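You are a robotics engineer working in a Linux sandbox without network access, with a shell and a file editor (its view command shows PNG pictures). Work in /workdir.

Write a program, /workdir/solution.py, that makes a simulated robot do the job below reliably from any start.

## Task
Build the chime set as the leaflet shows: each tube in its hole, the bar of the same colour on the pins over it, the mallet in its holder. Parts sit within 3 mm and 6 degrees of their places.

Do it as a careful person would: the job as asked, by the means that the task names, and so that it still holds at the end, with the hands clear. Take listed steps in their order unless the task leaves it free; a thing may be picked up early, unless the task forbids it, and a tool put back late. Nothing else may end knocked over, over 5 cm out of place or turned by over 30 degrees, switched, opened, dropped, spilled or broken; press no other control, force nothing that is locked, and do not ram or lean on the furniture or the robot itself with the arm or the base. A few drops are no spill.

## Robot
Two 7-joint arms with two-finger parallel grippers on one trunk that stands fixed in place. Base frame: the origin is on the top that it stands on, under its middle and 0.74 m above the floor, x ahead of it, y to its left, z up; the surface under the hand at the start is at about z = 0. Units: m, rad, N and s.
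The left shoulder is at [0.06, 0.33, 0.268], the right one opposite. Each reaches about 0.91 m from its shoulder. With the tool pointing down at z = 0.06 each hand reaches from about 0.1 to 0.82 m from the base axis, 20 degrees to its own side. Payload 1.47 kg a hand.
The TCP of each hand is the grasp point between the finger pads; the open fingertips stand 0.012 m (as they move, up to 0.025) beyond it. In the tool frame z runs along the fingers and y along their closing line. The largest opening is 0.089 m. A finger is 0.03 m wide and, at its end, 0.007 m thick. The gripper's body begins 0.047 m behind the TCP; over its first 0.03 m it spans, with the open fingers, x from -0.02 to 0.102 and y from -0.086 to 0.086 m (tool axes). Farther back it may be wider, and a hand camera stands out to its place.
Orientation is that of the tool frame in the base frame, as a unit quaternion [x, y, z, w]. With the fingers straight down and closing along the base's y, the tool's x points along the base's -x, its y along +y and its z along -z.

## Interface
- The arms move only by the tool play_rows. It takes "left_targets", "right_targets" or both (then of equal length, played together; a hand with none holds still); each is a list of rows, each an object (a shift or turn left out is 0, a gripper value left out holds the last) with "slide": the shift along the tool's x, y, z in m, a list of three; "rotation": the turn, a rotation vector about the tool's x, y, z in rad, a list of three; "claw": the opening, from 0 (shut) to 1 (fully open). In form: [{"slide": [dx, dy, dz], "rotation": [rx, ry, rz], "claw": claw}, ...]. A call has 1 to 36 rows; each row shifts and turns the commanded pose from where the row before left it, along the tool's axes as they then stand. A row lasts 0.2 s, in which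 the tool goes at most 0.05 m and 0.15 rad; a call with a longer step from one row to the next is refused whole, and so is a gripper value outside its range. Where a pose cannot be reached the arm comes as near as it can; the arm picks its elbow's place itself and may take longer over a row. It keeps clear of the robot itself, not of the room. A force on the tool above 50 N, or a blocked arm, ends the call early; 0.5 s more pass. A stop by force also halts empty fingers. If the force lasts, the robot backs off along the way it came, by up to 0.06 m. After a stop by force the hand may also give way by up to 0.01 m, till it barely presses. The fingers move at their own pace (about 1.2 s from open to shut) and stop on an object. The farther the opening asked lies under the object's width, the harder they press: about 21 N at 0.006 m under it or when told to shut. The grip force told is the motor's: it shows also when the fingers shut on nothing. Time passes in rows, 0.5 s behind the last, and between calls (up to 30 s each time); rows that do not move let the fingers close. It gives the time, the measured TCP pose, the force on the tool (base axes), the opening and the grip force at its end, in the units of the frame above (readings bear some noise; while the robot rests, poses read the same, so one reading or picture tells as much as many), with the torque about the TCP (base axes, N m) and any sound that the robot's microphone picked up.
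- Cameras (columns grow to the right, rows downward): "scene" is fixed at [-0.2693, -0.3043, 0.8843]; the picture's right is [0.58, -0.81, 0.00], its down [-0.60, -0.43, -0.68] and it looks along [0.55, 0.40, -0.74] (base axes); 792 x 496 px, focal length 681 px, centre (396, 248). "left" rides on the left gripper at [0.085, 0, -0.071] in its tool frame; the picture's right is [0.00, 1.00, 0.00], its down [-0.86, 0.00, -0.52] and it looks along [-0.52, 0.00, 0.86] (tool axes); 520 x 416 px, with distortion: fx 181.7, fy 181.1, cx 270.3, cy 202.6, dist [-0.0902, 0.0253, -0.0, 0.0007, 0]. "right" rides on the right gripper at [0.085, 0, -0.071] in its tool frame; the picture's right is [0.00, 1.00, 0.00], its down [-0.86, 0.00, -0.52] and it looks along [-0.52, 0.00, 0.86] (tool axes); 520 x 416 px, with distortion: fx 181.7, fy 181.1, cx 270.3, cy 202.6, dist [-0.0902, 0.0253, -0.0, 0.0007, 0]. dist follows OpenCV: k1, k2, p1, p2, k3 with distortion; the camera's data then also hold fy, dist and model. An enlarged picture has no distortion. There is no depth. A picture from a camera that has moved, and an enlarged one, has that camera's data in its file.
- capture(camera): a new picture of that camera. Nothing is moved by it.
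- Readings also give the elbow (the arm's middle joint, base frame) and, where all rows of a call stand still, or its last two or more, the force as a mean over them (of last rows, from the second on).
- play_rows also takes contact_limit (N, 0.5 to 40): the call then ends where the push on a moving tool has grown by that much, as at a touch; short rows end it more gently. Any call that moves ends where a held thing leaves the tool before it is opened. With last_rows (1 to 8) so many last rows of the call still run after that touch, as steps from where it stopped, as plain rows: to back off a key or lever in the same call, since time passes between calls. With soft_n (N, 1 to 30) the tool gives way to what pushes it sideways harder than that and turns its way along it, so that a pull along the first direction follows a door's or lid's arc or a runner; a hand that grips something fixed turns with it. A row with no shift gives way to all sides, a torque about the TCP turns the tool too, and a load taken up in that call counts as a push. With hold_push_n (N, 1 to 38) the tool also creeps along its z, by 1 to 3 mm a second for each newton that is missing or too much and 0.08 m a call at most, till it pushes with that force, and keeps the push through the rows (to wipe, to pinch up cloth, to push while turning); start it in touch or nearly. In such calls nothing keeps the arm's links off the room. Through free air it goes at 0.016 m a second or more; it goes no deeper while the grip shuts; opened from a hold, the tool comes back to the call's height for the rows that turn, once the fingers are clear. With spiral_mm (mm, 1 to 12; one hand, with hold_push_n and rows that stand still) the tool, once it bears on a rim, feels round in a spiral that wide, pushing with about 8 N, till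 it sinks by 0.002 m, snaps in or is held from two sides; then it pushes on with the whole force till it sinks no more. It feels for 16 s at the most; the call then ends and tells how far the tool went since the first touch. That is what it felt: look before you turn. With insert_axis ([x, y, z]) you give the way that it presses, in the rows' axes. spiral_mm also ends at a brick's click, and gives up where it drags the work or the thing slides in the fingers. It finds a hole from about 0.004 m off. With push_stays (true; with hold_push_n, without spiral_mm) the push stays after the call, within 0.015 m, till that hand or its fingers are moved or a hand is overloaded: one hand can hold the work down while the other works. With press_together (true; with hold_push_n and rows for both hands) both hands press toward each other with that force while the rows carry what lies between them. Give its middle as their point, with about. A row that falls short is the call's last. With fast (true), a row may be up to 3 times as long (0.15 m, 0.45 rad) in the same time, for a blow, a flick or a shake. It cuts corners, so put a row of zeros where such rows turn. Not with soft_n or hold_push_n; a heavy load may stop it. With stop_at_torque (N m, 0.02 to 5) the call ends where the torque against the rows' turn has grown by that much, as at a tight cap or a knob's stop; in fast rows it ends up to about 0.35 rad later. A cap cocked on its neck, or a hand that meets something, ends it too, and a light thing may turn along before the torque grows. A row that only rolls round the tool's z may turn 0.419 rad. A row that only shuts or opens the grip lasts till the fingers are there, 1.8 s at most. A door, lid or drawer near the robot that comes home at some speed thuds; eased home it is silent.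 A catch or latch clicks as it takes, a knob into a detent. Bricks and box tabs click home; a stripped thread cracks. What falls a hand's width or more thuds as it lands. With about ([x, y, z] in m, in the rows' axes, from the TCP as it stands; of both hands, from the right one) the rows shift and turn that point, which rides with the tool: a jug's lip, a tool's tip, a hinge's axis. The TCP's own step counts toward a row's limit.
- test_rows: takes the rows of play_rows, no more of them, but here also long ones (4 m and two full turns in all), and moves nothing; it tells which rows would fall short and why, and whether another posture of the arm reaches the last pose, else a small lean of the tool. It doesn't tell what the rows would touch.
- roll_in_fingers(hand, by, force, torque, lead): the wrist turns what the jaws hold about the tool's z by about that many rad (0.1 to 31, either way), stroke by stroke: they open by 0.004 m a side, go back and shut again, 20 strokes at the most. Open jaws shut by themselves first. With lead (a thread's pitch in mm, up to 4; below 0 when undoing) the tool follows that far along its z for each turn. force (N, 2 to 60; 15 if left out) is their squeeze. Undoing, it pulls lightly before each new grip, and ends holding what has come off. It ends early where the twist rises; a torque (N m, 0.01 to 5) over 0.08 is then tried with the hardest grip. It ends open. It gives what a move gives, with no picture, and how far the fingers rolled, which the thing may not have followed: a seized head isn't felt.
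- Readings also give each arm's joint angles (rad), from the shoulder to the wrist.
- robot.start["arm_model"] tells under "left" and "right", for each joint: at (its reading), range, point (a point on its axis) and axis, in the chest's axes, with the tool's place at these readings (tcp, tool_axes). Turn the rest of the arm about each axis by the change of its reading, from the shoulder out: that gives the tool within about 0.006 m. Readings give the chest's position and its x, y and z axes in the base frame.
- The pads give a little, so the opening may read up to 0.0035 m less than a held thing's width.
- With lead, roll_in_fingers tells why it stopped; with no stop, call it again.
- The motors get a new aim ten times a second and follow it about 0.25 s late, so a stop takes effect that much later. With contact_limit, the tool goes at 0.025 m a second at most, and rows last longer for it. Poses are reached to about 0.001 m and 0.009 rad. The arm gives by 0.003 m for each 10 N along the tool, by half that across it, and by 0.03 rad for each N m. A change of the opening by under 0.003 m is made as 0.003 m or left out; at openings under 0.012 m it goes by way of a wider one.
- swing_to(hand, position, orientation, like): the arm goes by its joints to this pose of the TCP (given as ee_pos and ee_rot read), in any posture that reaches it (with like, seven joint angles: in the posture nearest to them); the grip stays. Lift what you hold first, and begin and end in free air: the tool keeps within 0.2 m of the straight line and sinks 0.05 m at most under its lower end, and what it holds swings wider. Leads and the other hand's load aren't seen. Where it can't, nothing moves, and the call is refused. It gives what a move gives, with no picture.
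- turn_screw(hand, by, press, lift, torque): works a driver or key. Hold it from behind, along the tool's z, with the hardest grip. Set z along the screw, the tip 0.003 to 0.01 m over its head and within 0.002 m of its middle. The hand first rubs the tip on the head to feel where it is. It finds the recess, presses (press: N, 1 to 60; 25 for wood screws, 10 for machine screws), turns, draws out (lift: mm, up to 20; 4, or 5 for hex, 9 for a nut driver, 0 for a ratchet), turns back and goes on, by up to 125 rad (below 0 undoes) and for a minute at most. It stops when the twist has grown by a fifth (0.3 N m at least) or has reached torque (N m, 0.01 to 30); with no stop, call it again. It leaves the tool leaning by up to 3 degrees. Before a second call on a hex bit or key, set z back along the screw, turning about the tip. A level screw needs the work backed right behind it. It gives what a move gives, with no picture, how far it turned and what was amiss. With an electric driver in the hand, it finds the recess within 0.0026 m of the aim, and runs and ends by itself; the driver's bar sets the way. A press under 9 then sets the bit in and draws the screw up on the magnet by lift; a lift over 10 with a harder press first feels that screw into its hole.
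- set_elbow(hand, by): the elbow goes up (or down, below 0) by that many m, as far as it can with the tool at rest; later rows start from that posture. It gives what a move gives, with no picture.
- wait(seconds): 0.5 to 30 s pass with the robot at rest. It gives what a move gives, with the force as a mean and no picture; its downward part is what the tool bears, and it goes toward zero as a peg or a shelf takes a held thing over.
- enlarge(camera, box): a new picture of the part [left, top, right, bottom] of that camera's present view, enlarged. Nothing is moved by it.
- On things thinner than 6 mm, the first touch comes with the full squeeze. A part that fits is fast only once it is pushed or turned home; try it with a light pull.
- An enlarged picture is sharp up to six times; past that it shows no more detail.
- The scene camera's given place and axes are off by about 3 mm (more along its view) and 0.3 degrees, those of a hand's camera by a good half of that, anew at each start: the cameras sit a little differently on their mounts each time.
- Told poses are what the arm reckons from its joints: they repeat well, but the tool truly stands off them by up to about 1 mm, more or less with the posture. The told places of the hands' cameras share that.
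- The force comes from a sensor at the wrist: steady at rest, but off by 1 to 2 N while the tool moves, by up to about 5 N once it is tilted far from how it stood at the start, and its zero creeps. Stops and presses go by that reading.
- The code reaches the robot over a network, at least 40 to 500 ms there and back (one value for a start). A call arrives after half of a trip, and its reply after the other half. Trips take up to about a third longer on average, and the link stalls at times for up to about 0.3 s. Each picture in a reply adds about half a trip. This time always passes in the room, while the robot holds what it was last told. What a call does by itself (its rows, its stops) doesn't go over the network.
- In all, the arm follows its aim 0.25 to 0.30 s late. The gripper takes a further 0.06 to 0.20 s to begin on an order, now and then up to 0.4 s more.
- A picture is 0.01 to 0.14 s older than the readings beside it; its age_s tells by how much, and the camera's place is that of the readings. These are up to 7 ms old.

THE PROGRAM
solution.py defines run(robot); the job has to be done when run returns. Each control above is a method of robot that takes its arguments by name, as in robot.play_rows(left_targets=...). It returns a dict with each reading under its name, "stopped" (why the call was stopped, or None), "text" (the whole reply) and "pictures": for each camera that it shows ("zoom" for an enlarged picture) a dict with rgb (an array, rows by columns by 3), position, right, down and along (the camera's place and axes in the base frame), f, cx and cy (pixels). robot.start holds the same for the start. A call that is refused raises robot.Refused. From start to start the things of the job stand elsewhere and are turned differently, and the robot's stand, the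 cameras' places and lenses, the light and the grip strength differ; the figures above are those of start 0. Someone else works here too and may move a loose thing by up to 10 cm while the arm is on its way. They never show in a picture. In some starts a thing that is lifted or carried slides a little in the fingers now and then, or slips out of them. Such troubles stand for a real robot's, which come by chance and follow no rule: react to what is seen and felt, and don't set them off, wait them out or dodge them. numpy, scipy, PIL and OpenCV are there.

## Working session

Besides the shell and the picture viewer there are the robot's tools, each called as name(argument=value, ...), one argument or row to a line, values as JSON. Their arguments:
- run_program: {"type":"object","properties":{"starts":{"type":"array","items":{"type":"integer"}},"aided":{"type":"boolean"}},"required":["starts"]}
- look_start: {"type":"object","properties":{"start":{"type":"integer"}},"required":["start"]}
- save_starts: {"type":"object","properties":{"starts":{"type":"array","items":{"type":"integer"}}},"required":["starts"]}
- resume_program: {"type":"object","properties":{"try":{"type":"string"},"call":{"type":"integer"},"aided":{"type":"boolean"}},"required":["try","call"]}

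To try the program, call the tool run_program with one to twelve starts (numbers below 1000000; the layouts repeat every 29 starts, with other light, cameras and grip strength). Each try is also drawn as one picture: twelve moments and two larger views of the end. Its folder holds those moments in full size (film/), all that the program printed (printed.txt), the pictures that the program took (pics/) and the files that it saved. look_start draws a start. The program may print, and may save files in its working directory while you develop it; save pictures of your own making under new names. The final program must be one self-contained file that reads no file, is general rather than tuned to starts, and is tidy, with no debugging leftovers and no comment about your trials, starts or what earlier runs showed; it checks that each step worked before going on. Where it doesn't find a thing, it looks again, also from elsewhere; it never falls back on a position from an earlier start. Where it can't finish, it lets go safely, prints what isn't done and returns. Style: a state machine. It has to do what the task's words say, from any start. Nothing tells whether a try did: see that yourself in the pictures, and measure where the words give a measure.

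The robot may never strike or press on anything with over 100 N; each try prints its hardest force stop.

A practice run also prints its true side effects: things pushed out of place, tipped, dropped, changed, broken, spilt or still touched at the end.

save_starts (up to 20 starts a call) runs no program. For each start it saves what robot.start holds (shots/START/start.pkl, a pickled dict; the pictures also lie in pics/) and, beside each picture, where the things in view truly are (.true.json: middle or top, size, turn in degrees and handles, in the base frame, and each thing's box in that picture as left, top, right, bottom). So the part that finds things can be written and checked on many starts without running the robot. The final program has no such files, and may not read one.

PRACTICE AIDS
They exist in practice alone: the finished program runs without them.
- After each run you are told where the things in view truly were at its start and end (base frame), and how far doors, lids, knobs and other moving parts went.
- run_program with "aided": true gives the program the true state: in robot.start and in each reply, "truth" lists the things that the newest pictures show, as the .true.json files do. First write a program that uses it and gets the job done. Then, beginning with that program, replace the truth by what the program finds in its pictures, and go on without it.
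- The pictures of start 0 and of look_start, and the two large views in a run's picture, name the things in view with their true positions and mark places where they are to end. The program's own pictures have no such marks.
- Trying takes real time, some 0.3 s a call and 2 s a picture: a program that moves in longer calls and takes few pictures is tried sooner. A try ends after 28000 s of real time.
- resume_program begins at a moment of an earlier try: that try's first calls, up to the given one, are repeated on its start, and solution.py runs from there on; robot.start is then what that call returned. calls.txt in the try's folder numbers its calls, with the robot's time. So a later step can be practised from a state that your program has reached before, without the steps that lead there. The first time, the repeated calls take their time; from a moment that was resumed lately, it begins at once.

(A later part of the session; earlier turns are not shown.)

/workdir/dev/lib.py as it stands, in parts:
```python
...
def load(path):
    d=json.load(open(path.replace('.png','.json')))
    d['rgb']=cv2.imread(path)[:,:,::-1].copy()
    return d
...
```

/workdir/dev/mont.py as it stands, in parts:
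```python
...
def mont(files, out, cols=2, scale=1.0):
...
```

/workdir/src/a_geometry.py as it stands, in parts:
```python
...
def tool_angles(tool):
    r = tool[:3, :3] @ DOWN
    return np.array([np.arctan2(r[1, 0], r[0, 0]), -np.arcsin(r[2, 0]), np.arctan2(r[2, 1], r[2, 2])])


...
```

```bash
cd /workdir && cat src/d_arm.py src/e_planner.py
```

```text
# ---------------------------------------------------------------- the arms

FULL_OPENING = 89
CAMERA_PLACE = np.array([85.0, 0, -71])
CAMERA_AXES = np.array([[0, 1, 0], [-0.8553, 0, -0.5182], [-0.5182, 0, 0.8553]]).T
WRIST = [cylinder(0, 0, 46, (-170, -315))]
STAND = [cylinder(0, 0, 47, (0, 95)), box((-90, 72), (-27, 27), (90, 118)), rod((-10, 0, 120), (-164, 0, 700), 24),
         *[cylinder(60, y, radius, z) for y in (330, -330) for radius, z in ((64, (0, 12)), (54, (0, 330)))]]


def rows_along(path, gap=None):
    """The rows that take the tool along a path of poses."""
    rows = []
    for a, b in zip(path, path[1:]):
        step = inverse(a) @ b
        rows.append({"slide": (step[:3, 3] / 1000).tolist(), "rotation": turn_vector(step[:3, :3]).tolist()})
    if gap is not None:
        rows = [dict(row, claw=min(gap / FULL_OPENING, 1)) for row in rows or [{}]]
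    return rows


class Arm:
    """One arm: its readings, its kinematics, its moves and its camera."""

    def __init__(self, robot, side):
        self.robot, self.side = robot, side
        model = robot.start["arm_model"][side]
        chest = pose(1000 * np.array(robot.start["chest position"]), np.array(robot.start["chest axes"]).T)
        self.rest_joints, self.limits = np.array(model["at"]), np.array(model["range"])
        self.axes = unit(np.array(model["axis"]) @ chest[:3, :3].T)
        self.points = apply(chest, 1000 * np.array(model["point"]))
        self.rest_tool = chest @ pose(1000 * np.array(model["tcp"]), turn(turn_vector(np.array(model["tool_axes"]).T)))
        self.shoulder = self.points[1]
        self.parking = tool_pose((280, self.shoulder[1] * 1.45, 340), -np.sign(self.shoulder[1]) * np.pi / 2)
        self.lens = {k: v for k, v in robot.start["pictures"][side].items() if k not in ("position", "right", "down", "along")}
        self.bias = np.zeros(3)
        self.read(robot.start)

    def read(self, reply):
        side = self.side
        self.tool = pose(1000 * np.array(reply[side + "_ee_pos"]), Rotation.from_quat(reply[side + "_ee_rot"]).as_matrix())
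        self.joints = np.array(reply[side + "_joint angles"])
        self.gap = 1000 * reply[side + "_finger_gap"]
        self.force = np.array(reply[side + "_contact_force"])
        return reply["stopped"]

    def kinematics(self, joints):
        """The tool's pose, and the points and axes of the joints."""
        rotation, shift = np.eye(3), np.zeros(3)
        points, axes = np.empty((7, 3)), np.empty((7, 3))
        for k, change in enumerate(joints - self.rest_joints):
            points[k], axes[k] = rotation @ self.points[k] + shift, rotation @ self.axes[k]
            rotation = rotation @ turn(self.axes[k] * change)
            shift = points[k] - rotation @ self.points[k]
        return pose(shift, rotation) @ self.rest_tool, points, axes

    def track(self, joints, target, wish=np.zeros(7)):
        """The least change of the joints, besides the wished one, that keeps the tool on its way to the target."""
        tool, points, axes = self.kinematics(joints)
        error = np.r_[(target - tool)[:3, 3] / 1000, turn_vector(target[:3, :3] @ tool[:3, :3].T)]
        slopes = np.hstack([np.cross(axes, tool[:3, 3] - points) / 1000, axes]).T
        return joints + wish + slopes.T @ np.linalg.solve(slopes @ slopes.T + 1e-5 * np.eye(6), error - slopes @ wish)

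    def follow(self, joints, waypoints):
        """The joints at the end of a move and balls round the links on the way, or None if out of reach."""
        links = []
        for target in between(waypoints, 25, 0.12):
            joints = self.track(joints, target)
            tool, points, axes = self.kinematics(joints)
            spare = np.minimum(joints - self.limits[:, 0], self.limits[:, 1] - joints).min()
            if spare < 0.06 or distance(tool, target) > 10:
                return None
            elbow, wrist = points[3], points[5]
            forearm = axes[4] * np.sign(axes[4] @ (elbow - wrist))
            links += [[*(wrist + side * axes[5]), 50] for side in (-40, 40)]
            links += [[*(wrist + along * forearm), 70] for along in (90, 170, 250, 330)]
        return joints, np.array(links)

    def effort(self, tool):
        """How awkward a pose is: very near or far, or with the camera toward the arm's own base."""
        outward = (tool[:3, 3] - 200 * tool[:3, 2] - self.shoulder)[:2]
        reach = np.linalg.norm(outward)
        twist = abs(wrap(tool_angles(tool)[0] + np.pi - np.arctan2(outward[1], outward[0])))
        return max(200 - reach, 0) / 50 + max(reach - 400, 0) / 150 + 0.08 * twist ** 2

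    def straighten(self):
        """Brings the elbow back into the upright plane through the shoulder; the hand must be high and free."""
        if abs(self.joints[2]) < 0.3:
            return
        joints = self.joints
        for _ in range(60):
            joints = self.track(joints, self.tool, np.eye(7)[2] * -np.clip(joints[2], -0.1, 0.1))
        if (joints < self.limits[:, 0] + 0.1).any() or (joints > self.limits[:, 1] - 0.1).any():
            return
        try:
            self.read(self.robot.swing_to(hand=self.side, position=(self.tool[:3, 3] / 1000).tolist(), like=joints.tolist(),
                                          orientation=Rotation.from_matrix(self.tool[:3, :3]).as_quat().tolist()))
        except self.robot.Refused:
            pass

    def allows(self, waypoints):
        """Asks the robot whether the arm gets through these poses."""
        rows = rows_along(between([self.tool] + waypoints, 500, 1.5))
        try:
            return not rows or "every row is in reach" in self.robot.test_rows(**{self.side + "_targets": rows})
        except self.robot.Refused:
            return False

    def play(self, rows, **options):
        """Plays rows; returns why the robot stopped early, if it did."""
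        for first in range(0, len(rows), 36):
            stopped = self.read(self.robot.play_rows(**{self.side + "_targets": rows[first:first + 36]}, **options))
            if stopped:
                return stopped
        return None

    def move(self, waypoints, step=30, gap=None, **options):
        """Goes through the waypoints, pausing at each corner so that it is not cut."""
        path = [self.tool]
        for waypoint in waypoints:
            leg = between([path[-1], waypoint], step, 0.14)[1:]
            if leg and len(path) > 1 and unit((waypoint - path[-1])[:3, 3]) @ unit((path[-1] - path[-2])[:3, 3]) < 0.8:
                path.append(path[-1])
            path += leg
        return self.play(rows_along(path, gap), **options)

    def set_gap(self, gap):
        return self.play(rows_along([], gap))

    def look(self, points, least_span=0.0):
        """A picture enlarged to the part of the view in which the points lie; None if they are outside it."""
        axes = self.tool[:3, :3] @ CAMERA_AXES
        whole = View(dict(self.lens, position=apply(self.tool, CAMERA_PLACE) / 1000,
                          right=axes[:, 0], down=axes[:, 1], along=axes[:, 2]), self.bias)
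        pixels = np.clip(whole.project(np.array(points, float)), 0, whole.size)
        low, high = pixels.min(0), pixels.max(0)
        if (high - low).min() < 2:
            return None
        half = whole.size / 2 * np.clip(((high - low) / whole.size).max(), max(least_span, 1 / 6), 1)
        middle = np.clip((low + high) / 2, half, whole.size - half)
        if half[0] > 0.4 * whole.size[0]:
            picture = self.robot.capture(camera=self.side)["pictures"][self.side]
        else:
            window = np.r_[middle - half, middle + half].round().astype(int).tolist()
            picture = self.robot.enlarge(camera=self.side, box=window)["pictures"]["zoom"]
        return View(picture, self.bias, placed(self.tool, hand_body(self.gap), 1))


# ---------------------------------------------------------------- planning

Grip = namedtuple("Grip", "tool held width opening cost")
Goal = namedtuple("Goal", "kind tool rise cost")
Plan = namedtuple("Plan", "arm grip route kind")
SEAT, STAND_UP, LAY_DOWN = "seat", "stand up", "lay down"
HOVER, RELEASE_PLAY, MAX_LEAN = 60, 8, np.radians(58)


@functools.cache
def hand_balls(gap):
    return balls(hand_body(gap) + WRIST)


def backed(tool, length):
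    return shifted(tool, -length * tool[:3, 2])


def grips_at(part, point, approach, closing, width, depth, cost):
    """Grips with a point of the part depth behind the fingertips; a leaning hand has it near the pads' low edge."""
    across = np.cross(closing, approach)
    rotation = np.column_stack([across, closing, approach])
    tool = pose(apply(part.pose, point) - rotation @ (-8 * across[2], 0, fingertip(width) - depth), rotation)
    cost += 2 * lean(tool) + 4 * abs(closing[2])
    return [Grip(tool, inverse(tool) @ part.pose, width, min(width + play, FULL_OPENING), cost + extra)
            for play, extra in ((12, 0), (7, 0.8))]


def round_grips(part, along, radius, depth, cost):
    """The grips across a round part at a point of its axis, with the closing line about level."""
    axis = part.pose[:3, 2]
    level = unit(np.cross(axis, Z if abs(axis[2]) < 0.99 else X))
    grips = []
    for spin in np.radians(np.arange(0, 360, 15)):
        closing = turn(spin * axis) @ level
        for slant in np.radians(np.arange(-180, 180, 7.5 if abs(axis[2]) < 0.7 else 15)):
            approach = turn(slant * closing) @ -axis
            if abs(closing[2]) < 0.3 and -approach[2] > np.cos(MAX_LEAN):
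                grips += grips_at(part, along * Z, approach, closing, 2 * radius, depth, cost)
    return grips


def grips_for(part):
    _, across, axis = part.pose[:3, :3].T
    if isinstance(part, Mallet):
        return round_grips(part, 0, BALL_RADIUS, 16 if axis[2] > 0.7 else 7, 0)
    grips = []
    if isinstance(part, Bar):
        for sense, slant, depth in itertools.product((1, -1), (0, 0.25, -0.25, 0.5, -0.5), (5, 3.4, 1.9)):
            grips += grips_at(part, part.foot / 2, turn(slant * across) @ -axis, sense * across,
                              BAR_WIDTH, depth, 0.7 * (5 - depth) + 2 * abs(slant))
        return grips
    if axis[2] > -0.5:
        grips += round_grips(part, -COLLAR_HEIGHT / 2, COLLAR_RADIUS, 8, 0)
    if axis[2] < 0.5:
        grips += round_grips(part, 9 - part.length, TUBE_RADIUS, 6, 0.8)
    if abs(axis[2]) < 0.3:
        for sense, slant in itertools.product((1, -1), (0, 0.2, -0.2, 0.4, -0.4, 0.6, -0.6)):
            grips += grips_at(part, part.foot / 2, turn(slant * axis) @ unit(axis * axis[2] - Z), sense * axis,
                              part.length, 7, 1.0)
    return grips


def crossings(start, goal, aisle):
    """Ways from one pose to another, the low and short ones first: rise, cross, sink."""
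    first, last = tool_angles(start), tool_angles(goal)
    change = wrap(last - first)
    windings = (change, change - 2 * np.pi * np.sign(change[0] + 1e-9) * X)
    for extra, pulled, slanted in itertools.product((0, 30, 70, 120, 180), (False, True), (False, True)):
        height = max(start[2, 3], goal[2, 3]) + extra
        if extra and height > 420 or slanted and max(lean(start), lean(goal)) < 0.1:
            continue
        ends = []
        for end in (start, goal):
            way = end[:3, 2] / end[2, 2] if slanted else Z
            ends.append(shifted(end, way * (height - end[2, 3])))
        a, b = (np.array([aisle, end[1, 3], height]) if pulled else end[:3, 3] for end in ends)
        for winding, change in enumerate(windings):
            count = int(np.abs(change).max() // 1.2) + 1
            crossing = [tool_pose(a + (b - a) * k / count, *(first + change * k / count)) for k in range(count + 1)]
            yield winding, [ends[0], *crossing, ends[1], goal]


class Bay:
    """Knows where things are, and finds grips, goals and ways that keep clear of them."""

    def __init__(self):
        self.bench, self.frame, self.leaflet = Bench(), Frame(), Leaflet()
        self.tubes, self.bars, self.mallet = [Tube(n) for n in NOTES], [Bar(n) for n in NOTES], Mallet()
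        self.parts = [*self.tubes, *self.bars, self.mallet]
        self.lying_place = None

    def solids(self, but=None):
        return [s for thing in (self.bench, self.frame, self.leaflet, *self.parts) if thing is not but
                for s in thing.solids()]

    def supports(self):
        return placed(self.bench.pose, self.bench.supports)

    def seat(self, part):
        return self.frame.pose @ part.seat

    def seated(self, part):
        if part.pose is None:
            return False
        off, mouth = inverse(self.seat(part)) @ part.pose, part.foot + part.travel * Z
        miss = apply(off, mouth) - mouth
        aligned = min(off[2, 2], abs(off[0, 0]) if isinstance(part, Bar) else 1)
        return np.hypot(*miss[:2]) < 2.5 and abs(miss[2]) < 2.5 and aligned > np.cos(np.radians(5))

    def lift(self, part, tool):
        """The way out of a grip: up until the part is free of any hole, stand or pins, then back."""
        foot = apply(part.pose, part.foot)
        rim = DECK_TOP + (PIN_TOP if isinstance(part, Bar) else HOLDER[2])
        if np.hypot(*(foot - self.frame.pose[:3, 3])[:2] / (75, 170)) > 1.25:
            rim = Bench.stand_top if isinstance(part, Mallet) else 0
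        free = shifted(tool, Z * (8 + (max(rim - foot[2], 0) if part.pose[2, 2] > 0.9 else 0)))
        return [free, backed(free, 30)]

    def room(self, spheres, tools, part):
        """For each tool pose the gap between the balls and the things about; -1 if they touch the bench top."""
        spheres = carried(spheres, tools)
        return np.where(clearance(spheres, self.supports(), 2).min(1) > 0.5,
                        clearance(spheres, self.solids(part) + STAND, 10).min(1), -1)

    def follow(self, arm, joints, waypoints, part=None):
        """The joints after a move, or None if it is out of reach or takes a link too near to a thing."""
        followed = arm.follow(joints, waypoints)
        if followed is not None and clearance(followed[1], self.solids(part) + self.supports()).min() > 3:
            return followed[0]
        return None

    def routes(self, arm, joints, start, goal, spheres, part=None):
        """Free ways to the goal, each with the joints at its end."""
        obstacles = self.solids(part) + self.supports() + STAND
        margin = min(12, clearance(carried(spheres, [start, goal]), obstacles).min() - 1.5)
        misses = [0, 0]
        for winding, waypoints in crossings(start, goal, max(self.bench.pose[0, 3] - 15, 250)):
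            if misses[winding] >= 4:
                continue
            end = self.follow(arm, joints, [start] + waypoints, part)
            if end is None:
                misses[winding] += 1
            elif clearance(carried(spheres, between([start] + waypoints, 12, 0.08)), obstacles).min() > margin:
                yield waypoints, end

    def spots(self, part):
        """Level, free places on the board where a tube can be set down, the roomiest first."""
        places = apply(self.bench.pose, grid(35, 70, 105) + (0, -265, BOARD_TOP))
        room = clearance(np.column_stack([places + 30 * Z, np.zeros(len(places))]), self.solids(part) + STAND, 150)
        return [places[k] for k in np.argsort(-room)[:6] if room[k] > 45]

    def goals(self, part, kind, grip):
        """Tool poses that put a part, held in this grip, onto its seat or onto a free spot; the best first."""
        held = inverse(grip.held)
        if kind == LAY_DOWN:
            place, rise = self.lying_place, 35
            sideways = (place[:3, :3] @ held[:3, :3])[:, 2]
            axis = place[:3, 2]
            spin = turn_between(unit(sideways - axis * (axis @ sideways)), unit(axis * axis[2] - Z))
            tools = [pose(place[:3, 3], spin @ place[:3, :3]) @ held]
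        else:
            places = [self.seat(part)] if kind == SEAT else [pose(spot - part.foot) for spot in self.spots(part)]
            rise = part.travel + 16 if kind == SEAT else 35
            spins = np.radians(np.arange(0, 360, 180 if isinstance(part, Bar) else 15 if kind == SEAT else 30))
            if isinstance(part, Bar):
                spins = spins[[int((grip.tool @ grip.held)[:3, 0] @ places[0][:3, 0] < 0)]]
            else:
                spins = spins - tool_angles(held)[0]
            tools = [place @ pose((0, 0, 0), turn(spin * Z)) @ held for place in places for spin in spins]
        tools = [tool for tool in tools if lean(tool) < MAX_LEAN + 0.1]
        spheres = hand_balls(grip.width + RELEASE_PLAY)
        goals = []
        for short in (0, 2, 4, 6) if kind == SEAT else (0,):
            if not tools:
                break
            gaps = self.room(spheres, [shifted(tool, short * Z) for tool in tools], part)
            for tool, gap in zip(tools, gaps):
                yaw = tool_angles(tool)[0]
                cost = 0.3 * abs(wrap(yaw - tool_angles(grip.tool)[0])) + 0.1 * (short - gap)
                if gap > 1:
                    goals.append(Goal(kind, shifted(tool, short * Z), rise - short,
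                                      cost + 2 * (kind == SEAT) * abs(np.sin(yaw))))
            tools = [tool for tool, gap in zip(tools, gaps) if gap <= 1]
        return sorted(goals, key=lambda goal: goal.cost)

    def carries(self, arm, joints, start, part, grip, goals):
        """The goals that the loaded hand can get to, each with its way."""
        hand = hand_balls(grip.width)
        loaded = np.vstack([hand, balls(placed(grip.held, part.body), 5)])
        for goal in goals:
            above = shifted(goal.tool, goal.rise * Z)
            if self.room(hand, between([above, goal.tool], 8, 1) + [backed(goal.tool, HOVER)], part).min() < 1:
                continue
            for route, end in itertools.islice(self.routes(arm, joints, start, above, loaded, part), 2):
                if self.follow(arm, end, [above, goal.tool, backed(goal.tool, HOVER)], part) is not None:
                    yield goal, route
                    break

    def free_grips(self, part):
        """The grips in which the open hand touches nothing; tight ones cost more."""
        grips, free = grips_for(part), []
        for opening in {grip.opening for grip in grips}:
            alike = [grip for grip in grips if grip.opening == opening]
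            gaps = self.room(hand_balls(opening), [grip.tool for grip in alike], part)
            free += [grip._replace(cost=grip.cost + 2.5 * (1 - gap / 10) ** 2) for grip, gap in zip(alike, gaps) if gap > 1]
        return free

    def pick(self, arms, part, kind, allows):
        """The best arm, grip and way there from which the part can be put to a goal of this kind."""
        options = [(grip.cost + arm.effort(grip.tool), arm, grip) for grip in self.free_grips(part) for arm in arms]
        for _, arm, grip in sorted(options, key=lambda option: option[0]):
            if kind != LAY_DOWN and grip.held[2, 2] > -np.cos(MAX_LEAN + 0.1):
                continue
            hover, lift = backed(grip.tool, HOVER), self.lift(part, grip.tool)
            if self.room(hand_balls(grip.opening), between([hover, grip.tool, *lift], 6, 1), part).min() < 1:
                continue
            goals = self.goals(part, kind, grip)
            ways = self.routes(arm, arm.joints, arm.tool, hover, hand_balls(max(grip.opening, arm.gap))) if goals else ()
            for route, joints in itertools.islice(ways, 2):
                way = route + [grip.tool, *lift]
                joints = self.follow(arm, joints, [hover, grip.tool, *lift], part)
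                if joints is None or not allows(arm, way):
                    continue
                for goal, onward in itertools.islice(self.carries(arm, joints, lift[-1], part, grip, goals[:24]), 3):
                    if allows(arm, way + onward + [goal.tool]):
                        return Plan(arm, grip, route, kind)
                break
        return None

    def find_lying_place(self, arms, part, allows):
        """A pose in which the tube, once laid there, can be taken with a leaning hand and stood up."""
        actual = part.pose
        try:
            for spot, angle in itertools.product(self.spots(part), np.radians((-90, -135, 180, 135, 90, -45, 45, 0))):
                part.pose = part.lying(spot, heading(angle))
                plan = self.pick(arms, part, STAND_UP, allows)
                if plan and self.room(hand_balls(plan.grip.opening + 20), [backed(plan.grip.tool, 6)], part)[0] >= 10:
                    return part.pose
        finally:
            part.pose = actual
        return None

    def plan(self, arms, part, allows):
        """How to take a part: straight to its seat if that can be done, else by way of a better pose."""
        plan = self.pick(arms, part, SEAT, allows) if part.pose[2, 2] > 0.9 or not isinstance(part, Tube) else None
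        if plan is None and isinstance(part, Tube):
            plan = self.pick(arms, part, STAND_UP, allows)
            if plan is None:
                self.lying_place = self.find_lying_place(arms, part, allows)
                plan = self.lying_place is not None and self.pick(arms, part, LAY_DOWN, allows)
        return plan
```

```bash
cd /workdir && cat dev/lib.py dev/truth.py dev/p1.py dev/g2.py dev/v1.py dev/collect1.py dev/mont.py; ls runs; ls shots/0 shots/0/*
```

```text
import sys, json, glob, os, time
sys.path.insert(0,'/workdir/dev')
_src=''.join(open(f).read() for f in sorted(glob.glob('/workdir/src/[a-y]_*.py')))
open('/tmp/joined.py','w').write(_src)
exec(compile(_src,'/tmp/joined.py','exec'))
from mont import mont
np.set_printoptions(precision=2,suppress=True,linewidth=170)
def load(path):
    d=json.load(open(path.replace('.png','.json')))
    d['rgb']=cv2.imread(path)[:,:,::-1].copy()
    return d
CAM=np.array([85,0,-71.])
CAMAX=np.array([[0,1,0],[-0.8553,0,-0.5182],[-0.5182,0,0.8553]]).T
def tool_of(v):
    R=v.axes@CAMAX.T
    return pose(v.eye-R@CAM,R)
def draw(v,items,scale=1.5,others=()):
    im=cv2.resize(np.clip(v.rgb,0,255).astype(np.uint8)[:,:,::-1],None,fx=scale,fy=scale,interpolation=cv2.INTER_CUBIC)
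    for th,at in items:
        P,N,K=v.edges(th,at,list(others))
        for p,k in zip(v.project(P),K):
            cv2.circle(im,tuple(np.round(((p+.5)*scale-.5)*16).astype(int).tolist()),20,[(255,255,0),(0,255,0),(255,0,0),(255,0,255)][k],-1,cv2.LINE_AA,4)
    return im
def show(at): return f'{at[:3,3]} z{at[:3,2]*57.3} x{at[:3,0]*57.3}'
def wire(v,im,solids,scale=1.5,col=(0,255,0)):
    for s in solids:
        if s.round:
            a=np.linspace(0,2*np.pi,25); L=[np.column_stack([s.half[0]*np.cos(a),s.half[0]*np.sin(a),0*a+z]) for z in(-s.half[2],s.half[2])]
        else:
            C=np.array(list(itertools.product((-1,1),repeat=3)))
            L=[np.linspace(a,b,12)*s.half for a in C for b in C if np.abs(a-b).sum()==2 and (a<=b).all()]
        for l in L:
            P=apply(s.pose,l)
            if ((P-v.eye)@v.axes[:,2]<10).any(): continue
            cv2.polylines(im,[np.round(((v.project(P)+.5)*scale-.5)*16).astype(np.int32)],False,col,1,cv2.LINE_AA,4)
    return im
import json, numpy as np, glob
LEN={0.075:'red',0.066:'orange',0.058:'yellow',0.048:'green',0.042:'blue'}
BLEN={0.158:'red',0.149:'orange',0.141:'yellow',0.129:'green',0.122:'blue'}
def things(k):
    out={}
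    for cam in ('scene','left','right'):
        for t in json.load(open(f'/workdir/shots/{k}/pics/000_{cam}.true.json'))['things']:
            n=t['name']
            if n=='resonator tube': n='tube '+LEN[min(LEN,key=lambda l:abs(l-t['size'][2]))]
            if n=='chime bar': n='bar '+BLEN[min(BLEN,key=lambda l:abs(l-t['size'][1]))]
            out[n]=t
    return out
if __name__=='__main__':
    for k in range(29):
        T=things(k); b=T['chime work board']['centre']
        s=f"{k:2d} B({b[0]:.3f},{b[1]:.2f}) L({T['chime set leaflet']['centre'][0]-b[0]:.3f},{T['chime set leaflet']['centre'][1]-b[1]:+.3f}) "
        for c in LEN.values():
            t=T.get('tube '+c)
            if not t: s+=f' {c[0]}:?'; continue
            s+=f" {c[0]}({t['centre'][0]:.3f},{t['centre'][1]:+.3f}"+(f" LY{t['yaw']:.0f} z{t['centre'][2]:.3f}" if t['tilt']>20 else '')+')'
        print(s)
from lib import *
import pickle, truth
def world(k):
    T=truth.things(k); bay=Bay(); b=1000*np.array(T['chime work board']['centre'])
    bay.bench.pose=pose((b[0],b[1]+9,0)); bay.frame.pose=pose((b[0],b[1]+9,87))
    l=1000*np.array(T['chime set leaflet']['centre']); bay.leaflet.pose=pose((l[0]-55,l[1],0))
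    for n,t,br in zip(NOTES,bay.tubes,bay.bars):
        d=T['tube '+n.colour]; c=1000*np.array(d['centre'])
        if d['tilt']<20: t.pose=pose((c[0],c[1],1000*d['foot_top_z'][1]))
        else:
            u=heading(np.radians(d['yaw']-90)); out=(c-b)*(1,0,0) if abs(c[0]-b[0])>100 else (c-b)*(0,1,0)
            t.pose=t.lying(c*(1,1,0),u*np.sign(u@out))
        br.pose=pose((b[0],b[1]+dict(orange=189,green=233,red=277,blue=321,yellow=365)[n.colour],27))
    bay.mallet.pose=pose((b[0]+55,b[1]-350,177))
    return bay
def planar(arm):
    j=arm.joints
    for _ in range(60): j=arm.track(j,arm.tool,np.eye(7)[2]*-np.clip(j[2],-.1,.1))
    if not((j<arm.limits[:,0]+.1)|(j>arm.limits[:,1]-.1)).any(): arm.joints=j
def sim(arm,w):
    f=arm.follow(arm.joints,[arm.tool]+w); assert f is not None
    arm.joints=f[0]; arm.tool=w[-1]
def goto(bay,arm,g):
    r=next(bay.routes(arm,arm.joints,arm.tool,g,hand_balls(arm.gap)),None)
    if r is None: print('  NO ROUTE',arm.side,arm.tool[:3,3],g[:3,3]); return
    sim(arm,r[0]); planar(arm)
def ang(t): return np.degrees(tool_angles(t)).round().astype(int)
if __name__=='__main__':
  for k in map(int,sys.argv[1:]):
    class Rb: start=pickle.load(open(f'/workdir/shots/{k}/start.pkl','rb'))
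    arms=[Arm(Rb,s) for s in('left','right')]; bay=world(k); print('start',k)
    look={a.side:tool_pose(apply(bay.bench.pose,(-10,y,330)),np.pi) for a,y in zip(arms,(270,-230))}
    for a in arms:
        sim(a,[tool_pose((280,a.tool[1,3],360))]); a.gap=40; goto(bay,a,look[a.side])
    order=sorted(bay.tubes,key=lambda t:-round(t.pose[2,2]))+bay.bars+[bay.mallet]
    for part in order:
        for _ in range(4):
            t=time.time(); pl=bay.plan(arms,part,lambda a,w:True)
            if not pl: print('  FAIL',part.name,part.pose[:3,3]); break
            a,g=pl.arm,pl.grip; lift=bay.lift(part,g.tool); sim(a,pl.route+[g.tool]); q=a.joints; sim(a,lift)
            goal,route=next(bay.carries(a,a.joints,a.tool,part,g,bay.goals(part,pl.kind,g)))
            gap=bay.room(hand_balls(g.opening),[g.tool],part)[0]
            sim(a,route+[goal.tool]); part.pose=bay.seat(part) if pl.kind==SEAT else goal.tool@g.held
            if len(sys.argv)<4 or pl.kind!=SEAT or g.cost>1.5 and isinstance(part,Tube) or time.time()-t>3: print(f'  {part.name:12s} {a.side:5s} {pl.kind:8s} at{g.tool[:3,3].round()} {ang(g.tool)} w{g.width:.0f}/{g.opening:.0f} gap{gap:.1f} c{g.cost:.1f} -> {goal.tool[:3,3].round()} {ang(goal.tool)} h{max(w[2,3] for w in route):.0f} q{q.round(1)} {time.time()-t:.1f}s')
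            sim(a,[backed(goal.tool,HOVER)]); goto(bay,a,look[a.side])
            if pl.kind==SEAT: break
import lib
from lib import *
import pickle
from scipy.optimize import least_squares
out,log=pickle.load(open('runs/009_start2/views.pkl','rb'))
def mk(o,b=np.zeros(6)):
    v=View.__new__(View); v.__dict__.update(o['view']); v.rgb=v.rgb.astype(np.float32); v.layers={}
    v.eye=v.eye+v.axes@b[:3]; v.axes=v.axes@turn(b[3:]); v.blinds=placed(o['tool'],hand_body(o['gap']),1); return v
def skew(v): return np.cross(np.eye(3),v)
bias={}
for side in('left','right'):
    A=[];B=[]
    for o in out:
        if o['tag']=='frame' and o['side']==side:
            v=mk(o); m=fit(v,Frame(),pose((235,139,87)),np.array([10,10,10,2,2,2]),6); m=fit(v,Frame(),m.pose,np.array([10,10,10,2,2,2]),2)
            c=m.pose[:3,3]; O=np.zeros((3,3))
            A+=[np.hstack([np.diag([1,1,0]),-v.axes,skew(c-v.eye)@v.axes]),200*np.hstack([np.diag([0,0,1]),O,-v.axes])]; B+=[c-87*Z,200*turn_vector(m.pose[:3,:3])]
    A.append(np.diag([0,0,0,.05,.05,.05,50,50,50]));B.append(np.zeros(9))
    A=np.vstack(A);B=np.concatenate(B); x=np.linalg.lstsq(A,B,rcond=None)[0]; print(side,x[:6],x[6:]*57.3,'res',(A@x-B)[:-9].std()); bias[side]=x[3:]
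def dims(names,make,views,x0,tag):
    """views: list of (View, key); x0: {key: pose}"""
    keys=list(x0); d0=[getattr(lib,n) for n in names]
    x=np.r_[d0,np.zeros(3*len(keys)),np.zeros(3*len(views))]; n=len(names)
    def setup(x):
        for a,b in zip(names,x): setattr(lib,a,b)
    def at(x,k,key): i=keys.index(key); return shifted(x0[key],x[n+3*i:n+3*i+3]+x[n+3*len(keys)+3*k:][:3])
    for reach in(3,2,1,.8,.8):
        setup(x); obs=[]
        for k,(v,key) in enumerate(views):
            th=make(key); a=at(x,k,key); eye=apply(inverse(a),v.eye)
            E=moved_edges(a,np.vstack(th.outline(eye))); vis=~hidden(v.eye,E[:,:3],placed(a,th.body)+v.blinds+placed(pose((235,139,0)),Bench.body)[:1])&v.shows(E[:,:3])
            N=unit(np.cross(E[:,3:6],E[:,:3]-v.eye)); N*=np.sign((N*E[:,6:9]).sum(1,keepdims=True))
            off,sure=find_edges(v,th.hue,E[:,:3],N,E[:,9].astype(int),reach)
            obs.append((E[:,:3]+N*off[:,None],N,np.sqrt(sure)*vis,eye))
        def res(x):
            setup(x); r=[]
            for k,((v,key),(Q,N,w,eye)) in enumerate(zip(views,obs)):
                P=apply(at(x,k,key),np.vstack(make(key).outline(eye))[:,:3])
                r.append(((P-Q)*N).sum(1)*w if len(P)==len(Q) else 0*w)
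            return np.concatenate(r+[x[n+3*len(keys):]*0.5])
        r0=res(x); J=np.array([(res(x+1e-6*e)-r0)/1e-6 for e in np.eye(len(x))]).T
        s=least_squares(lambda d:r0+J@d,0*x,jac=lambda d:J,loss='cauchy',f_scale=0.15); x=x+s.x
    print(tag,dict(zip(names,x[:n].round(2).tolist())),[(x0[k][:3,3]+x[n+3*i:n+3*i+3]) for i,k in enumerate(keys)],np.abs(x[n+3*len(keys):]).max(),np.median(abs(s.fun[s.fun!=0])))
    setup(x)
if __name__=='__main__':
  V=lambda *tags:[(mk(o,bias[o['side']]),o['tag']) for o in out if o['tag'] in tags]
  lib.DL=0.
  def tube(key):
    n=NOTES[3 if key=='green' else 0]; return Tube(n._replace(tube_length=n.tube_length+lib.DL))
  dims(['COLLAR_RADIUS','COLLAR_HEIGHT','BORE_RADIUS','TUBE_RADIUS','DL'],tube,V('green','red'),{'green':pose((236.7,-55,60)),'red':pose((147.7,-100,87))},'tube')
  dims(['BALL_RADIUS','SHAFT_RADIUS'],lambda k:Mallet(),V('mallet'),{'mallet':pose((288.6,-220,177))},'mallet')
  dims(['HOLE_RADIUS','POST_RADIUS','POST_HEIGHT','HOLDER_RADIUS'],lambda k:Frame(),[(mk(o,bias['right']),'f') for o in out if o['tag']=='frame' and o['side']=='right'],{'f':pose((233.6,138.3,87))},'frame')
from lib import *
P='runs/007_start0/pics/%03d_zoom.png'
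ims=[]
def go(k,th,at,spread,gap,reach=6):
    v=View(load(P%k)); T=tool_of(v); v.blinds=placed(T,hand_body(gap),1.5)
    if at is None: return
    if callable(at): at=at(T)
    t=time.time()
    m=fit(v,th,at,np.array(spread),reach); print(k,th.name,show(m.pose),round(m.quality,2),m.seen,'tool',apply(inverse(T),m.pose[:3,3]),round(time.time()-t,3))
    ims.append(draw(v,[(th,m.pose)])); return m
red=Tube(NOTES[0]); F=[10,10,10,10,10,10]
go(6,red,pose((208,-71,87)),F,89)
go(12,red,pose((208,-71,87)),F,53)
go(23,red,lambda T:pose(apply(T,(0,0,15))),F,29)
go(30,red,pose((285,279,98)),F,44)
go(49,Frame(),pose((285,189,87)),[3,3,3,.3,.3,.3],24)
go(48,Mallet(),lambda T:pose(apply(T,(0,0,8))),F,24)
go(74,Bar(NOTES[0]),lambda T:pose(apply(T,(0,0,18))),F,26)
go(59,Bar(NOTES[0]),pose((285,457,27)),F,36)
go(35,Mallet(),pose((340,-170,177)),F,89)
mont(ims,'view/m1.png',3,0.8)

def run(robot):
    import pickle
    np.set_printoptions(precision=2,suppress=True,linewidth=170)
    L,R=Arm(robot,'left'),Arm(robot,'right')
    out=[]; log=[]
    def shot(arm,tag,c,r):
        v=arm.look(np.array(c)+grid(r,r,r))
        out.append(dict(tag=tag,side=arm.side,tool=arm.tool,gap=arm.gap,view=dict(v.__dict__,blinds=[],rgb=v.rgb.astype(np.float16))))
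    def go(arm,*w,gap=None):
        w=list(w); f=arm.follow(arm.joints,[arm.tool]+w)
        if not arm.allows(w):
            t=robot.test_rows(**{arm.side+'_targets':rows_along(between([arm.tool]+w,500,1.5))})
            print('refused',w[-1][:3,3],tool_angles(w[-1]),f and f[0],t['text'][:400]); return False
        q0,t0=arm.joints,arm.tool
        s=arm.move(w,gap=gap); print(arm.side,w[-1][:3,3],tool_angles(w[-1]),np.round(arm.tool[:3,3]-w[-1][:3,3],1),s,arm.joints,None if f is None else np.round(f[0]-arm.joints,2))
        log.append((arm.side,q0,[t0]+w,arm.joints)); return True
    d=np.radians
    T=lambda x,y,z,a=0,b=0,c=0: tool_pose((x,y,z),d(a),d(b),d(c))
    for arm in (L,R): go(arm,tool_pose((280,arm.tool[1,3],360)),gap=44)
    go(L,T(250,250,340,90),T(225,409,330,180)); L.straighten(); print(L.joints)
    for y in (319,363,407,451,495):
        if go(L,T(235,y,330,180),T(235,y,110,180)):
            if y==407: shot(L,'bars',(235,407,27),85)
            go(L,T(235,y,62,180))
            go(L,T(235,y,160,180),T(235,229,160,180))
        go(L,shifted(L.tool,Z*(330-L.tool[2,3])),T(225,409,330,180)); L.straighten()
    F=np.array([235,139,87.])
    for yaw in (180,135,90):
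        if go(L,T(235,139,330,yaw),T(235,139,200,yaw)): shot(L,'frame',F,80)
    go(L,T(235,139,330,90),T(280,480,340,180),T(280,480,340,270))
    go(R,T(250,-150,340,-90),T(225,-91,330,-180)); R.straighten(); print(R.joints); shot(R,'survey',(235,-100,0),170)
    go(R,T(235,139,330,-180))
    for yaw in (-180,-90,0):
        if go(R,T(235,139,200,yaw)): shot(R,'frame',F,80)
    go(R,T(235,139,260,0),T(238,-55,260,0))
    for yaw in (0,-90,-180):
        for z in (190,110):
            if go(R,T(238,-55,z,yaw)): shot(R,'green',(238,-55,45),30)
        go(R,T(238,-55,190,yaw))
    go(R,T(238,-55,260,-180),T(290,-220,260,-180))
    for yaw in (-180,-90):
        if go(R,T(290,-220,240,yaw)): shot(R,'mallet',(290,-220,150),40)
    go(R,T(200,-100,260,-90))
    for yaw in (-90,-180):
        for z in (220,150):
            if go(R,T(149,-100,z,yaw)): shot(R,'red',(149,-100,55),35)
        go(R,T(149,-100,220,yaw))
    go(R,T(225,-91,330,-180))
    pickle.dump((out,log),open('views.pkl','wb'))
import sys, cv2, numpy as np
def mont(files, out, cols=2, scale=1.0):
    ims=[cv2.imread(f) if isinstance(f,str) else f for f in files]
    ims=[cv2.resize(i,None,fx=scale,fy=scale,interpolation=cv2.INTER_AREA if scale<1 else cv2.INTER_CUBIC) for i in ims]
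    h=max(i.shape[0] for i in ims); w=max(i.shape[1] for i in ims)
    rows=(len(ims)+cols-1)//cols
    M=np.zeros((rows*h,cols*w,3),np.uint8)
    for k,i in enumerate(ims):
        M[k//cols*h:k//cols*h+i.shape[0],k%cols*w:k%cols*w+i.shape[1]]=i
    cv2.imwrite(out,M)
if __name__=='__main__':
    mont(sys.argv[4:],sys.argv[1],int(sys.argv[2]),float(sys.argv[3]))
003_start7
004_start0
005_start0
006_start0
007_start0
008_start0
009_start2
shots/0/start.pkl

shots/0:
pics
start.pkl

shots/0/pics:
000_left.json
000_left.png
000_left.true.json
000_right.json
000_right.png
000_right.true.json
000_scene.json
000_scene.png
000_scene.true.json
```

View /workdir/start0/pics/000_scene.png

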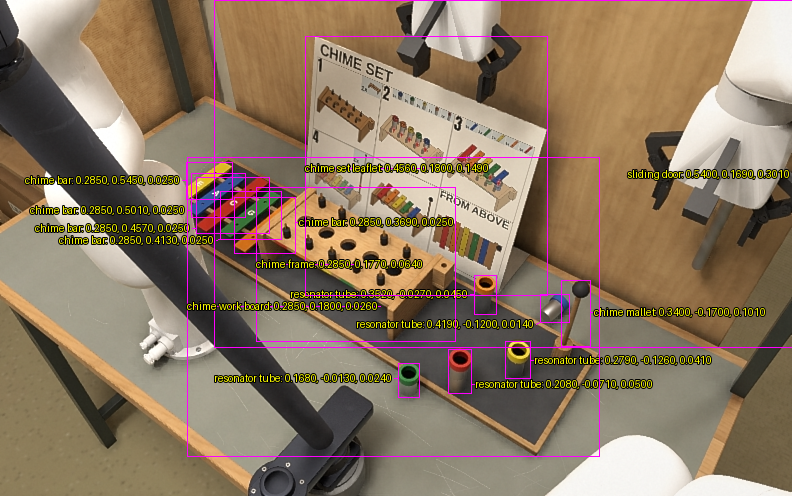

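```bash
cd /workdir && python3 dev/truth.py; ls runs/009_start2/pics | head -60; cat shots/0/pics/000_scene.true.json | head -c 2500
```

```text
 0 B(0.285,0.18) L(0.171,+0.000)  r(0.208,-0.071) o(0.352,-0.027) y(0.279,-0.126) g(0.168,-0.013) b(0.419,-0.120 LY78 z0.014)
 1 B(0.235,0.13) L(0.171,+0.000)  r(0.170,-0.120) o(0.285,-0.070) y(0.150,-0.238) g(0.324,-0.126) b(0.233,-0.121)
 2 B(0.235,0.13) L(0.171,+0.000)  r(0.149,-0.100) o(0.285,-0.070) y(0.120,-0.230) g(0.238,-0.055) b(0.087,-0.030 LY83 z0.014)
 3 B(0.235,0.13) L(0.171,+0.000)  r(0.136,-0.131) o(0.299,-0.093) y(0.241,-0.256) g(0.206,-0.124) b(0.144,-0.074)
 4 B(0.285,0.18) L(0.171,+0.000)  r(0.235,-0.080) o(0.303,-0.018) y(0.299,-0.231) g(0.159,+0.120 LY-104 z0.014) b(0.147,-0.056 LY88 z0.014)
 5 B(0.285,0.13) L(0.171,+0.000)  r(0.139,-0.104) o(0.362,-0.065) y(0.278,-0.213) g(0.194,-0.084) b(0.351,-0.136)
 6 B(0.285,0.13) L(0.173,+0.007)  r(0.235,-0.130) o(0.362,-0.071) y(0.219,-0.241) g(0.372,-0.125) b(0.421,-0.203 LY113 z0.014)
 7 B(0.285,0.13) L(0.171,+0.000)  r(0.154,-0.117) o(0.357,-0.056) y(0.200,-0.244) g(0.148,+0.063 LY-90 z0.014) b(0.148,+0.106 LY92 z0.014)
 8 B(0.285,0.18) L(0.171,+0.000)  r(0.167,-0.065) o(0.356,-0.042) y(0.266,-0.238) g(0.401,-0.121) b(0.256,-0.030)
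 9 B(0.285,0.13) L(0.171,+0.000)  r(0.201,-0.105) o(0.305,-0.057) y(0.261,-0.285) g(0.139,+0.163 LY67 z0.014) b(0.271,-0.114)
10 B(0.285,0.13) L(0.171,+0.000)  r(0.206,-0.106) o(0.331,-0.083) y(0.163,-0.165) g(0.402,-0.211) b(0.318,-0.179)
11 B(0.285,0.03) L(0.171,+0.000)  r(0.186,-0.212) o(0.335,-0.170) y(0.167,-0.289) g(0.438,-0.332 LY68 z0.014) b(0.302,-0.219)
12 B(0.285,0.13) L(0.171,+0.000)  r(0.154,-0.129) o(0.335,-0.070) y(0.187,-0.282) g(0.403,-0.223) b(0.350,-0.162)
13 B(0.285,0.13) L(0.171,+0.000)  r(0.146,-0.149 LY94 z0.014) o(0.309,-0.090) y(0.281,-0.205) g(0.250,-0.065) b(0.168,-0.017)
14 B(0.285,0.13) L(0.171,+0.000)  r(0.235,-0.130) o(0.349,-0.085) y(0.263,-0.235) g(0.286,-0.057) b(0.401,-0.144)
15 B(0.285,0.13) L(0.171,+0.000)  r(0.169,-0.108) o(0.338,-0.058) y(0.262,-0.279) g(0.144,-0.043 LY-86 z0.014) b(0.317,-0.171)
16 B(0.285,0.08) L(0.172,+0.034)  r(0.139,-0.152 LY86 z0.014) o(0.372,-0.129) y(0.286,-0.328) g(0.168,-0.117) b(0.330,-0.195)
17 B(0.285,0.13) L(0.171,+0.000)  r(0.165,-0.095) o(0.308,-0.055) y(0.264,-0.239) g(0.382,-0.135) b(0.301,-0.134)
18 B(0.285,0.18) L(0.175,-0.012)  r(0.235,-0.080) o(0.335,-0.020) y(0.187,-0.158) g(0.223,-0.029) b(0.287,-0.058)
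19 B(0.285,0.13) L(0.171,+0.000)  r(0.148,-0.107) o(0.354,-0.089) y(0.224,-0.303 LY-5 z0.014) g(0.224,-0.075) b(0.292,-0.079)
20 B(0.285,0.13) L(0.171,+0.000)  r(0.137,-0.130) o(0.310,-0.059) y(0.261,-0.177) g(0.158,+0.078 LY66 z0.014) b(0.403,-0.146)
21 B(0.285,0.13) L(0.171,+0.000)  r(0.149,-0.108) o(0.370,-0.055) y(0.155,-0.220 LY89 z0.014) g(0.282,-0.124) b(0.402,-0.164)
22 B(0.285,0.13) L(0.171,+0.000)  r(0.229,-0.108) o(0.335,-0.070) y(0.250,-0.263) g(0.299,-0.134) b(0.409,-0.116 LY138 z0.014)
23 B(0.285,0.13) L(0.171,+0.000)  r(0.135,-0.118) o(0.335,-0.070) y(0.256,-0.181) g(0.282,-0.112) b(0.147,-0.023 LY58 z0.014)
24 B(0.235,0.08) L(0.171,+0.000)  r(0.185,-0.180) o(0.254,-0.112) y(0.206,-0.289) g(0.370,-0.273 LY-104 z0.014) b(0.137,-0.140)
25 B(0.285,0.13) L(0.171,+0.000)  r(0.235,-0.130) o(0.335,-0.070) y(0.156,-0.251 LY-92 z0.014) g(0.160,+0.221 LY-136 z0.014) b(0.373,-0.166)
26 B(0.235,0.13) L(0.172,+0.000)  r(0.103,-0.133) o(0.269,-0.068) y(0.207,-0.303) g(0.120,-0.027) b(0.224,-0.119)
27 B(0.285,0.13) L(0.171,+0.000)  r(0.142,-0.109) o(0.340,-0.058) y(0.159,-0.246) g(0.420,-0.114 LY97 z0.014) b(0.375,-0.173)
28 B(0.285,0.18) L(0.171,+0.000)  r(0.204,-0.058) o(0.360,-0.021) y(0.188,-0.151) g(0.433,-0.202 LY-100 z0.014) b(0.371,-0.117)
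000_left.json
000_left.png
000_right.json
000_right.png
000_scene.json
000_scene.png
032_zoom.json
032_zoom.png
067_zoom.json
067_zoom.png
070_zoom.json
070_zoom.png
074_zoom.json
074_zoom.png
082_zoom.json
082_zoom.png
088_zoom.json
088_zoom.png
091_zoom.json
091_zoom.png
095_zoom.json
095_zoom.png
100_zoom.json
100_zoom.png
104_zoom.json
104_zoom.png
109_zoom.json
109_zoom.png
113_zoom.json
113_zoom.png
118_zoom.json
118_zoom.png
122_zoom.json
122_zoom.png
129_zoom.json
129_zoom.png
133_zoom.json
133_zoom.png
138_zoom.json
138_zoom.png
141_zoom.json
141_zoom.png
147_zoom.json
147_zoom.png
150_zoom.json
150_zoom.png
{"time_s": 0.0, "things": [{"name": "resonator tube", "centre": [0.208, -0.071, 0.05], "size": [0.03, 0.029, 0.075], "yaw": 141.0, "tilt": 0, "foot_top_z": [0.012, 0.087], "box": [448, 349, 471, 393]}, {"name": "chime bar", "centre": [0.285, 0.457, 0.025], "size": [0.026, 0.158, 0.005], "yaw": -90.0, "tilt": 0, "foot_top_z": [0.022, 0.027], "box": [196, 177, 269, 233]}, {"name": "resonator tube", "centre": [0.352, -0.027, 0.045], "size": [0.03, 0.029, 0.066], "yaw": -29.0, "tilt": 0, "foot_top_z": [0.012, 0.078], "box": [474, 275, 496, 314]}, {"name": "chime bar", "centre": [0.285, 0.369, 0.025], "size": [0.026, 0.149, 0.005], "yaw": -90.0, "tilt": 0, "foot_top_z": [0.022, 0.027], "box": [234, 197, 295, 253]}, {"name": "resonator tube", "centre": [0.279, -0.126, 0.041], "size": [0.03, 0.029, 0.058], "yaw": -46.0, "tilt": 0, "foot_top_z": [0.012, 0.07], "box": [505, 341, 530, 378]}, {"name": "chime bar", "centre": [0.285, 0.545, 0.025], "size": [0.026, 0.141, 0.005], "yaw": -90.0, "tilt": 0, "foot_top_z": [0.022, 0.027], "box": [186, 162, 232, 199]}, {"name": "resonator tube", "centre": [0.168, -0.013, 0.024], "size": [0.03, 0.029, 0.048], "yaw": -28.0, "tilt":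 0, "foot_top_z": [0.0, 0.048], "box": [398, 363, 419, 397]}, {"name": "chime bar", "centre": [0.285, 0.413, 0.025], "size": [0.026, 0.129, 0.005], "yaw": -90.0, "tilt": 0, "foot_top_z": [0.022, 0.027], "box": [220, 191, 281, 239]}, {"name": "resonator tube", "centre": [0.419, -0.12, 0.014], "size": [0.03, 0.029, 0.042], "yaw": 78.0, "tilt": 86, "foot_top_z": [-0.002, 0.03], "box": [540, 294, 569, 322]}, {"name": "chime bar", "centre": [0.285, 0.501, 0.025], "size": [0.026, 0.122, 0.005], "yaw": -90.0, "tilt": 0, "foot_top_z": [0.022, 0.027], "box": [191, 173, 245, 217]}, {"name": "chime mallet", "centre": [0.34, -0.17, 0.101], "size": [0.024, 0.024, 0.177], "yaw": -90.0, "tilt": 0, "foot_top_z": [0.012, 0.189], "box": [561, 280, 590, 346]}, {"name": "sliding door", "centre": [0.54, 0.169, 0.301], "handles": [[0.485, -0.28, 0.285]], "moves": "slides", "axis": [0.0, 1.0, 0.0], "now": 0.97, "shut_open": [0.0, 0.97], "box": [214, 0, 792, 347]}, {"name": "chime set leaflet", "centre": [0.456, 0.18, 0.149], "size": [0.42, 0.11, 0.297], "yaw": -90.0, "tilt": 0, "foot_top_z": [0.0, 0.297], "box": [305, 36, 547, 295]}, {"name": "chime frame", "centre": [0.285, 0.177, 0.064], "size": [0.298, 0.136, 0.104], "yaw": -90.0, "tilt": 0, "foot_top_z": [0.012, 0.116], "box": [256, 187, 455, 341]}, {"name": "chime work
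```

```bash
cd /workdir && python3 - <<'E'
import sys; sys.path.insert(0,'dev')
from lib import *
import pickle
out,log=pickle.load(open('runs/009_start2/views.pkl','rb'))
for k,o in enumerate(out): print(k,o['tag'],o['side'],o['tool'][:3,3],np.degrees(tool_angles(o['tool'])).round(),o['view']['rgb'].shape,o['view']['focal'])
ims=[np.clip(o['view']['rgb'].astype(np.float32),0,255).astype(np.uint8)[:,:,::-1] for o in out]
mont([ims[k] for k in (0,1,4,5)],'view/m1.png',2,1.0)
E
```

```text
0 bars left [235.  405.3 110. ] [180.  -0.   0.] (417, 520, 3) [399.7 399.7]
1 frame left [235.2 139.9 201.2] [180.   0.   0.] (417, 520, 3) [524.6 524.6]
2 frame left [235.2 138.6 199.9] [135.  -0.   0.] (417, 520, 3) [358.8 358.8]
3 frame left [234.7 139.  199.4] [90. -0.  0.] (417, 520, 3) [514.8 514.8]
4 survey right [225.1 -91.1 331.1] [180.  -0.  -0.] (417, 520, 3) [415.1 415.1]
5 frame right [234.8 138.4 199.1] [-180.   -0.    0.] (417, 520, 3) [517.6 517.6]
6 frame right [235.4 138.9 200.3] [-90.   0.   0.] (417, 520, 3) [521.1 521.1]
7 frame right [235.  139.1 200.5] [ 0. -0.  0.] (417, 520, 3) [521.1 521.1]
8 green right [238.3 -54.9 189.9] [ 0.  0. -0.] (417, 520, 3) [1075.7 1075.7]
9 green right [238.5 -54.3 110.3] [-0.  0.  0.] (417, 520, 3) [1070.2 1070.2]
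10 green right [237.8 -55.  189.8] [-90.  -0.  -0.] (417, 520, 3) [1066.3 1066.3]
11 green right [238.4 -55.4 110.3] [-90.  -0.   0.] (417, 520, 3) [1085.5 1085.5]
12 green right [238.  -54.6 190.2] [-180.   -0.    0.] (417, 520, 3) [1075.7 1075.7]
13 green right [237.4 -55.8 109.4] [180.  -0.   0.] (417, 520, 3) [1085.5 1085.5]
14 mallet right [ 290.4 -219.8  240.6] [-180.    0.    0.] (417, 520, 3) [1051.4 1051.4]
15 mallet right [ 289.8 -219.3  240.2] [-90.  -0.  -0.] (417, 520, 3) [1037. 1037.]
16 red right [ 148.9 -100.3  219.7] [-90.  -0.   0.] (417, 520, 3) [1056.7 1056.7]
17 red right [ 148.5 -100.3  150. ] [-90.  -0.   0.] (417, 520, 3) [1067.4 1067.4]
18 red right [ 149.6 -100.   220.3] [180.   0.   0.] (417, 520, 3) [1058.1 1058.1]
19 red right [ 148.4 -100.1  150. ] [-180.   -0.   -0.] (417, 520, 3) [1082.7 1082.7]
```

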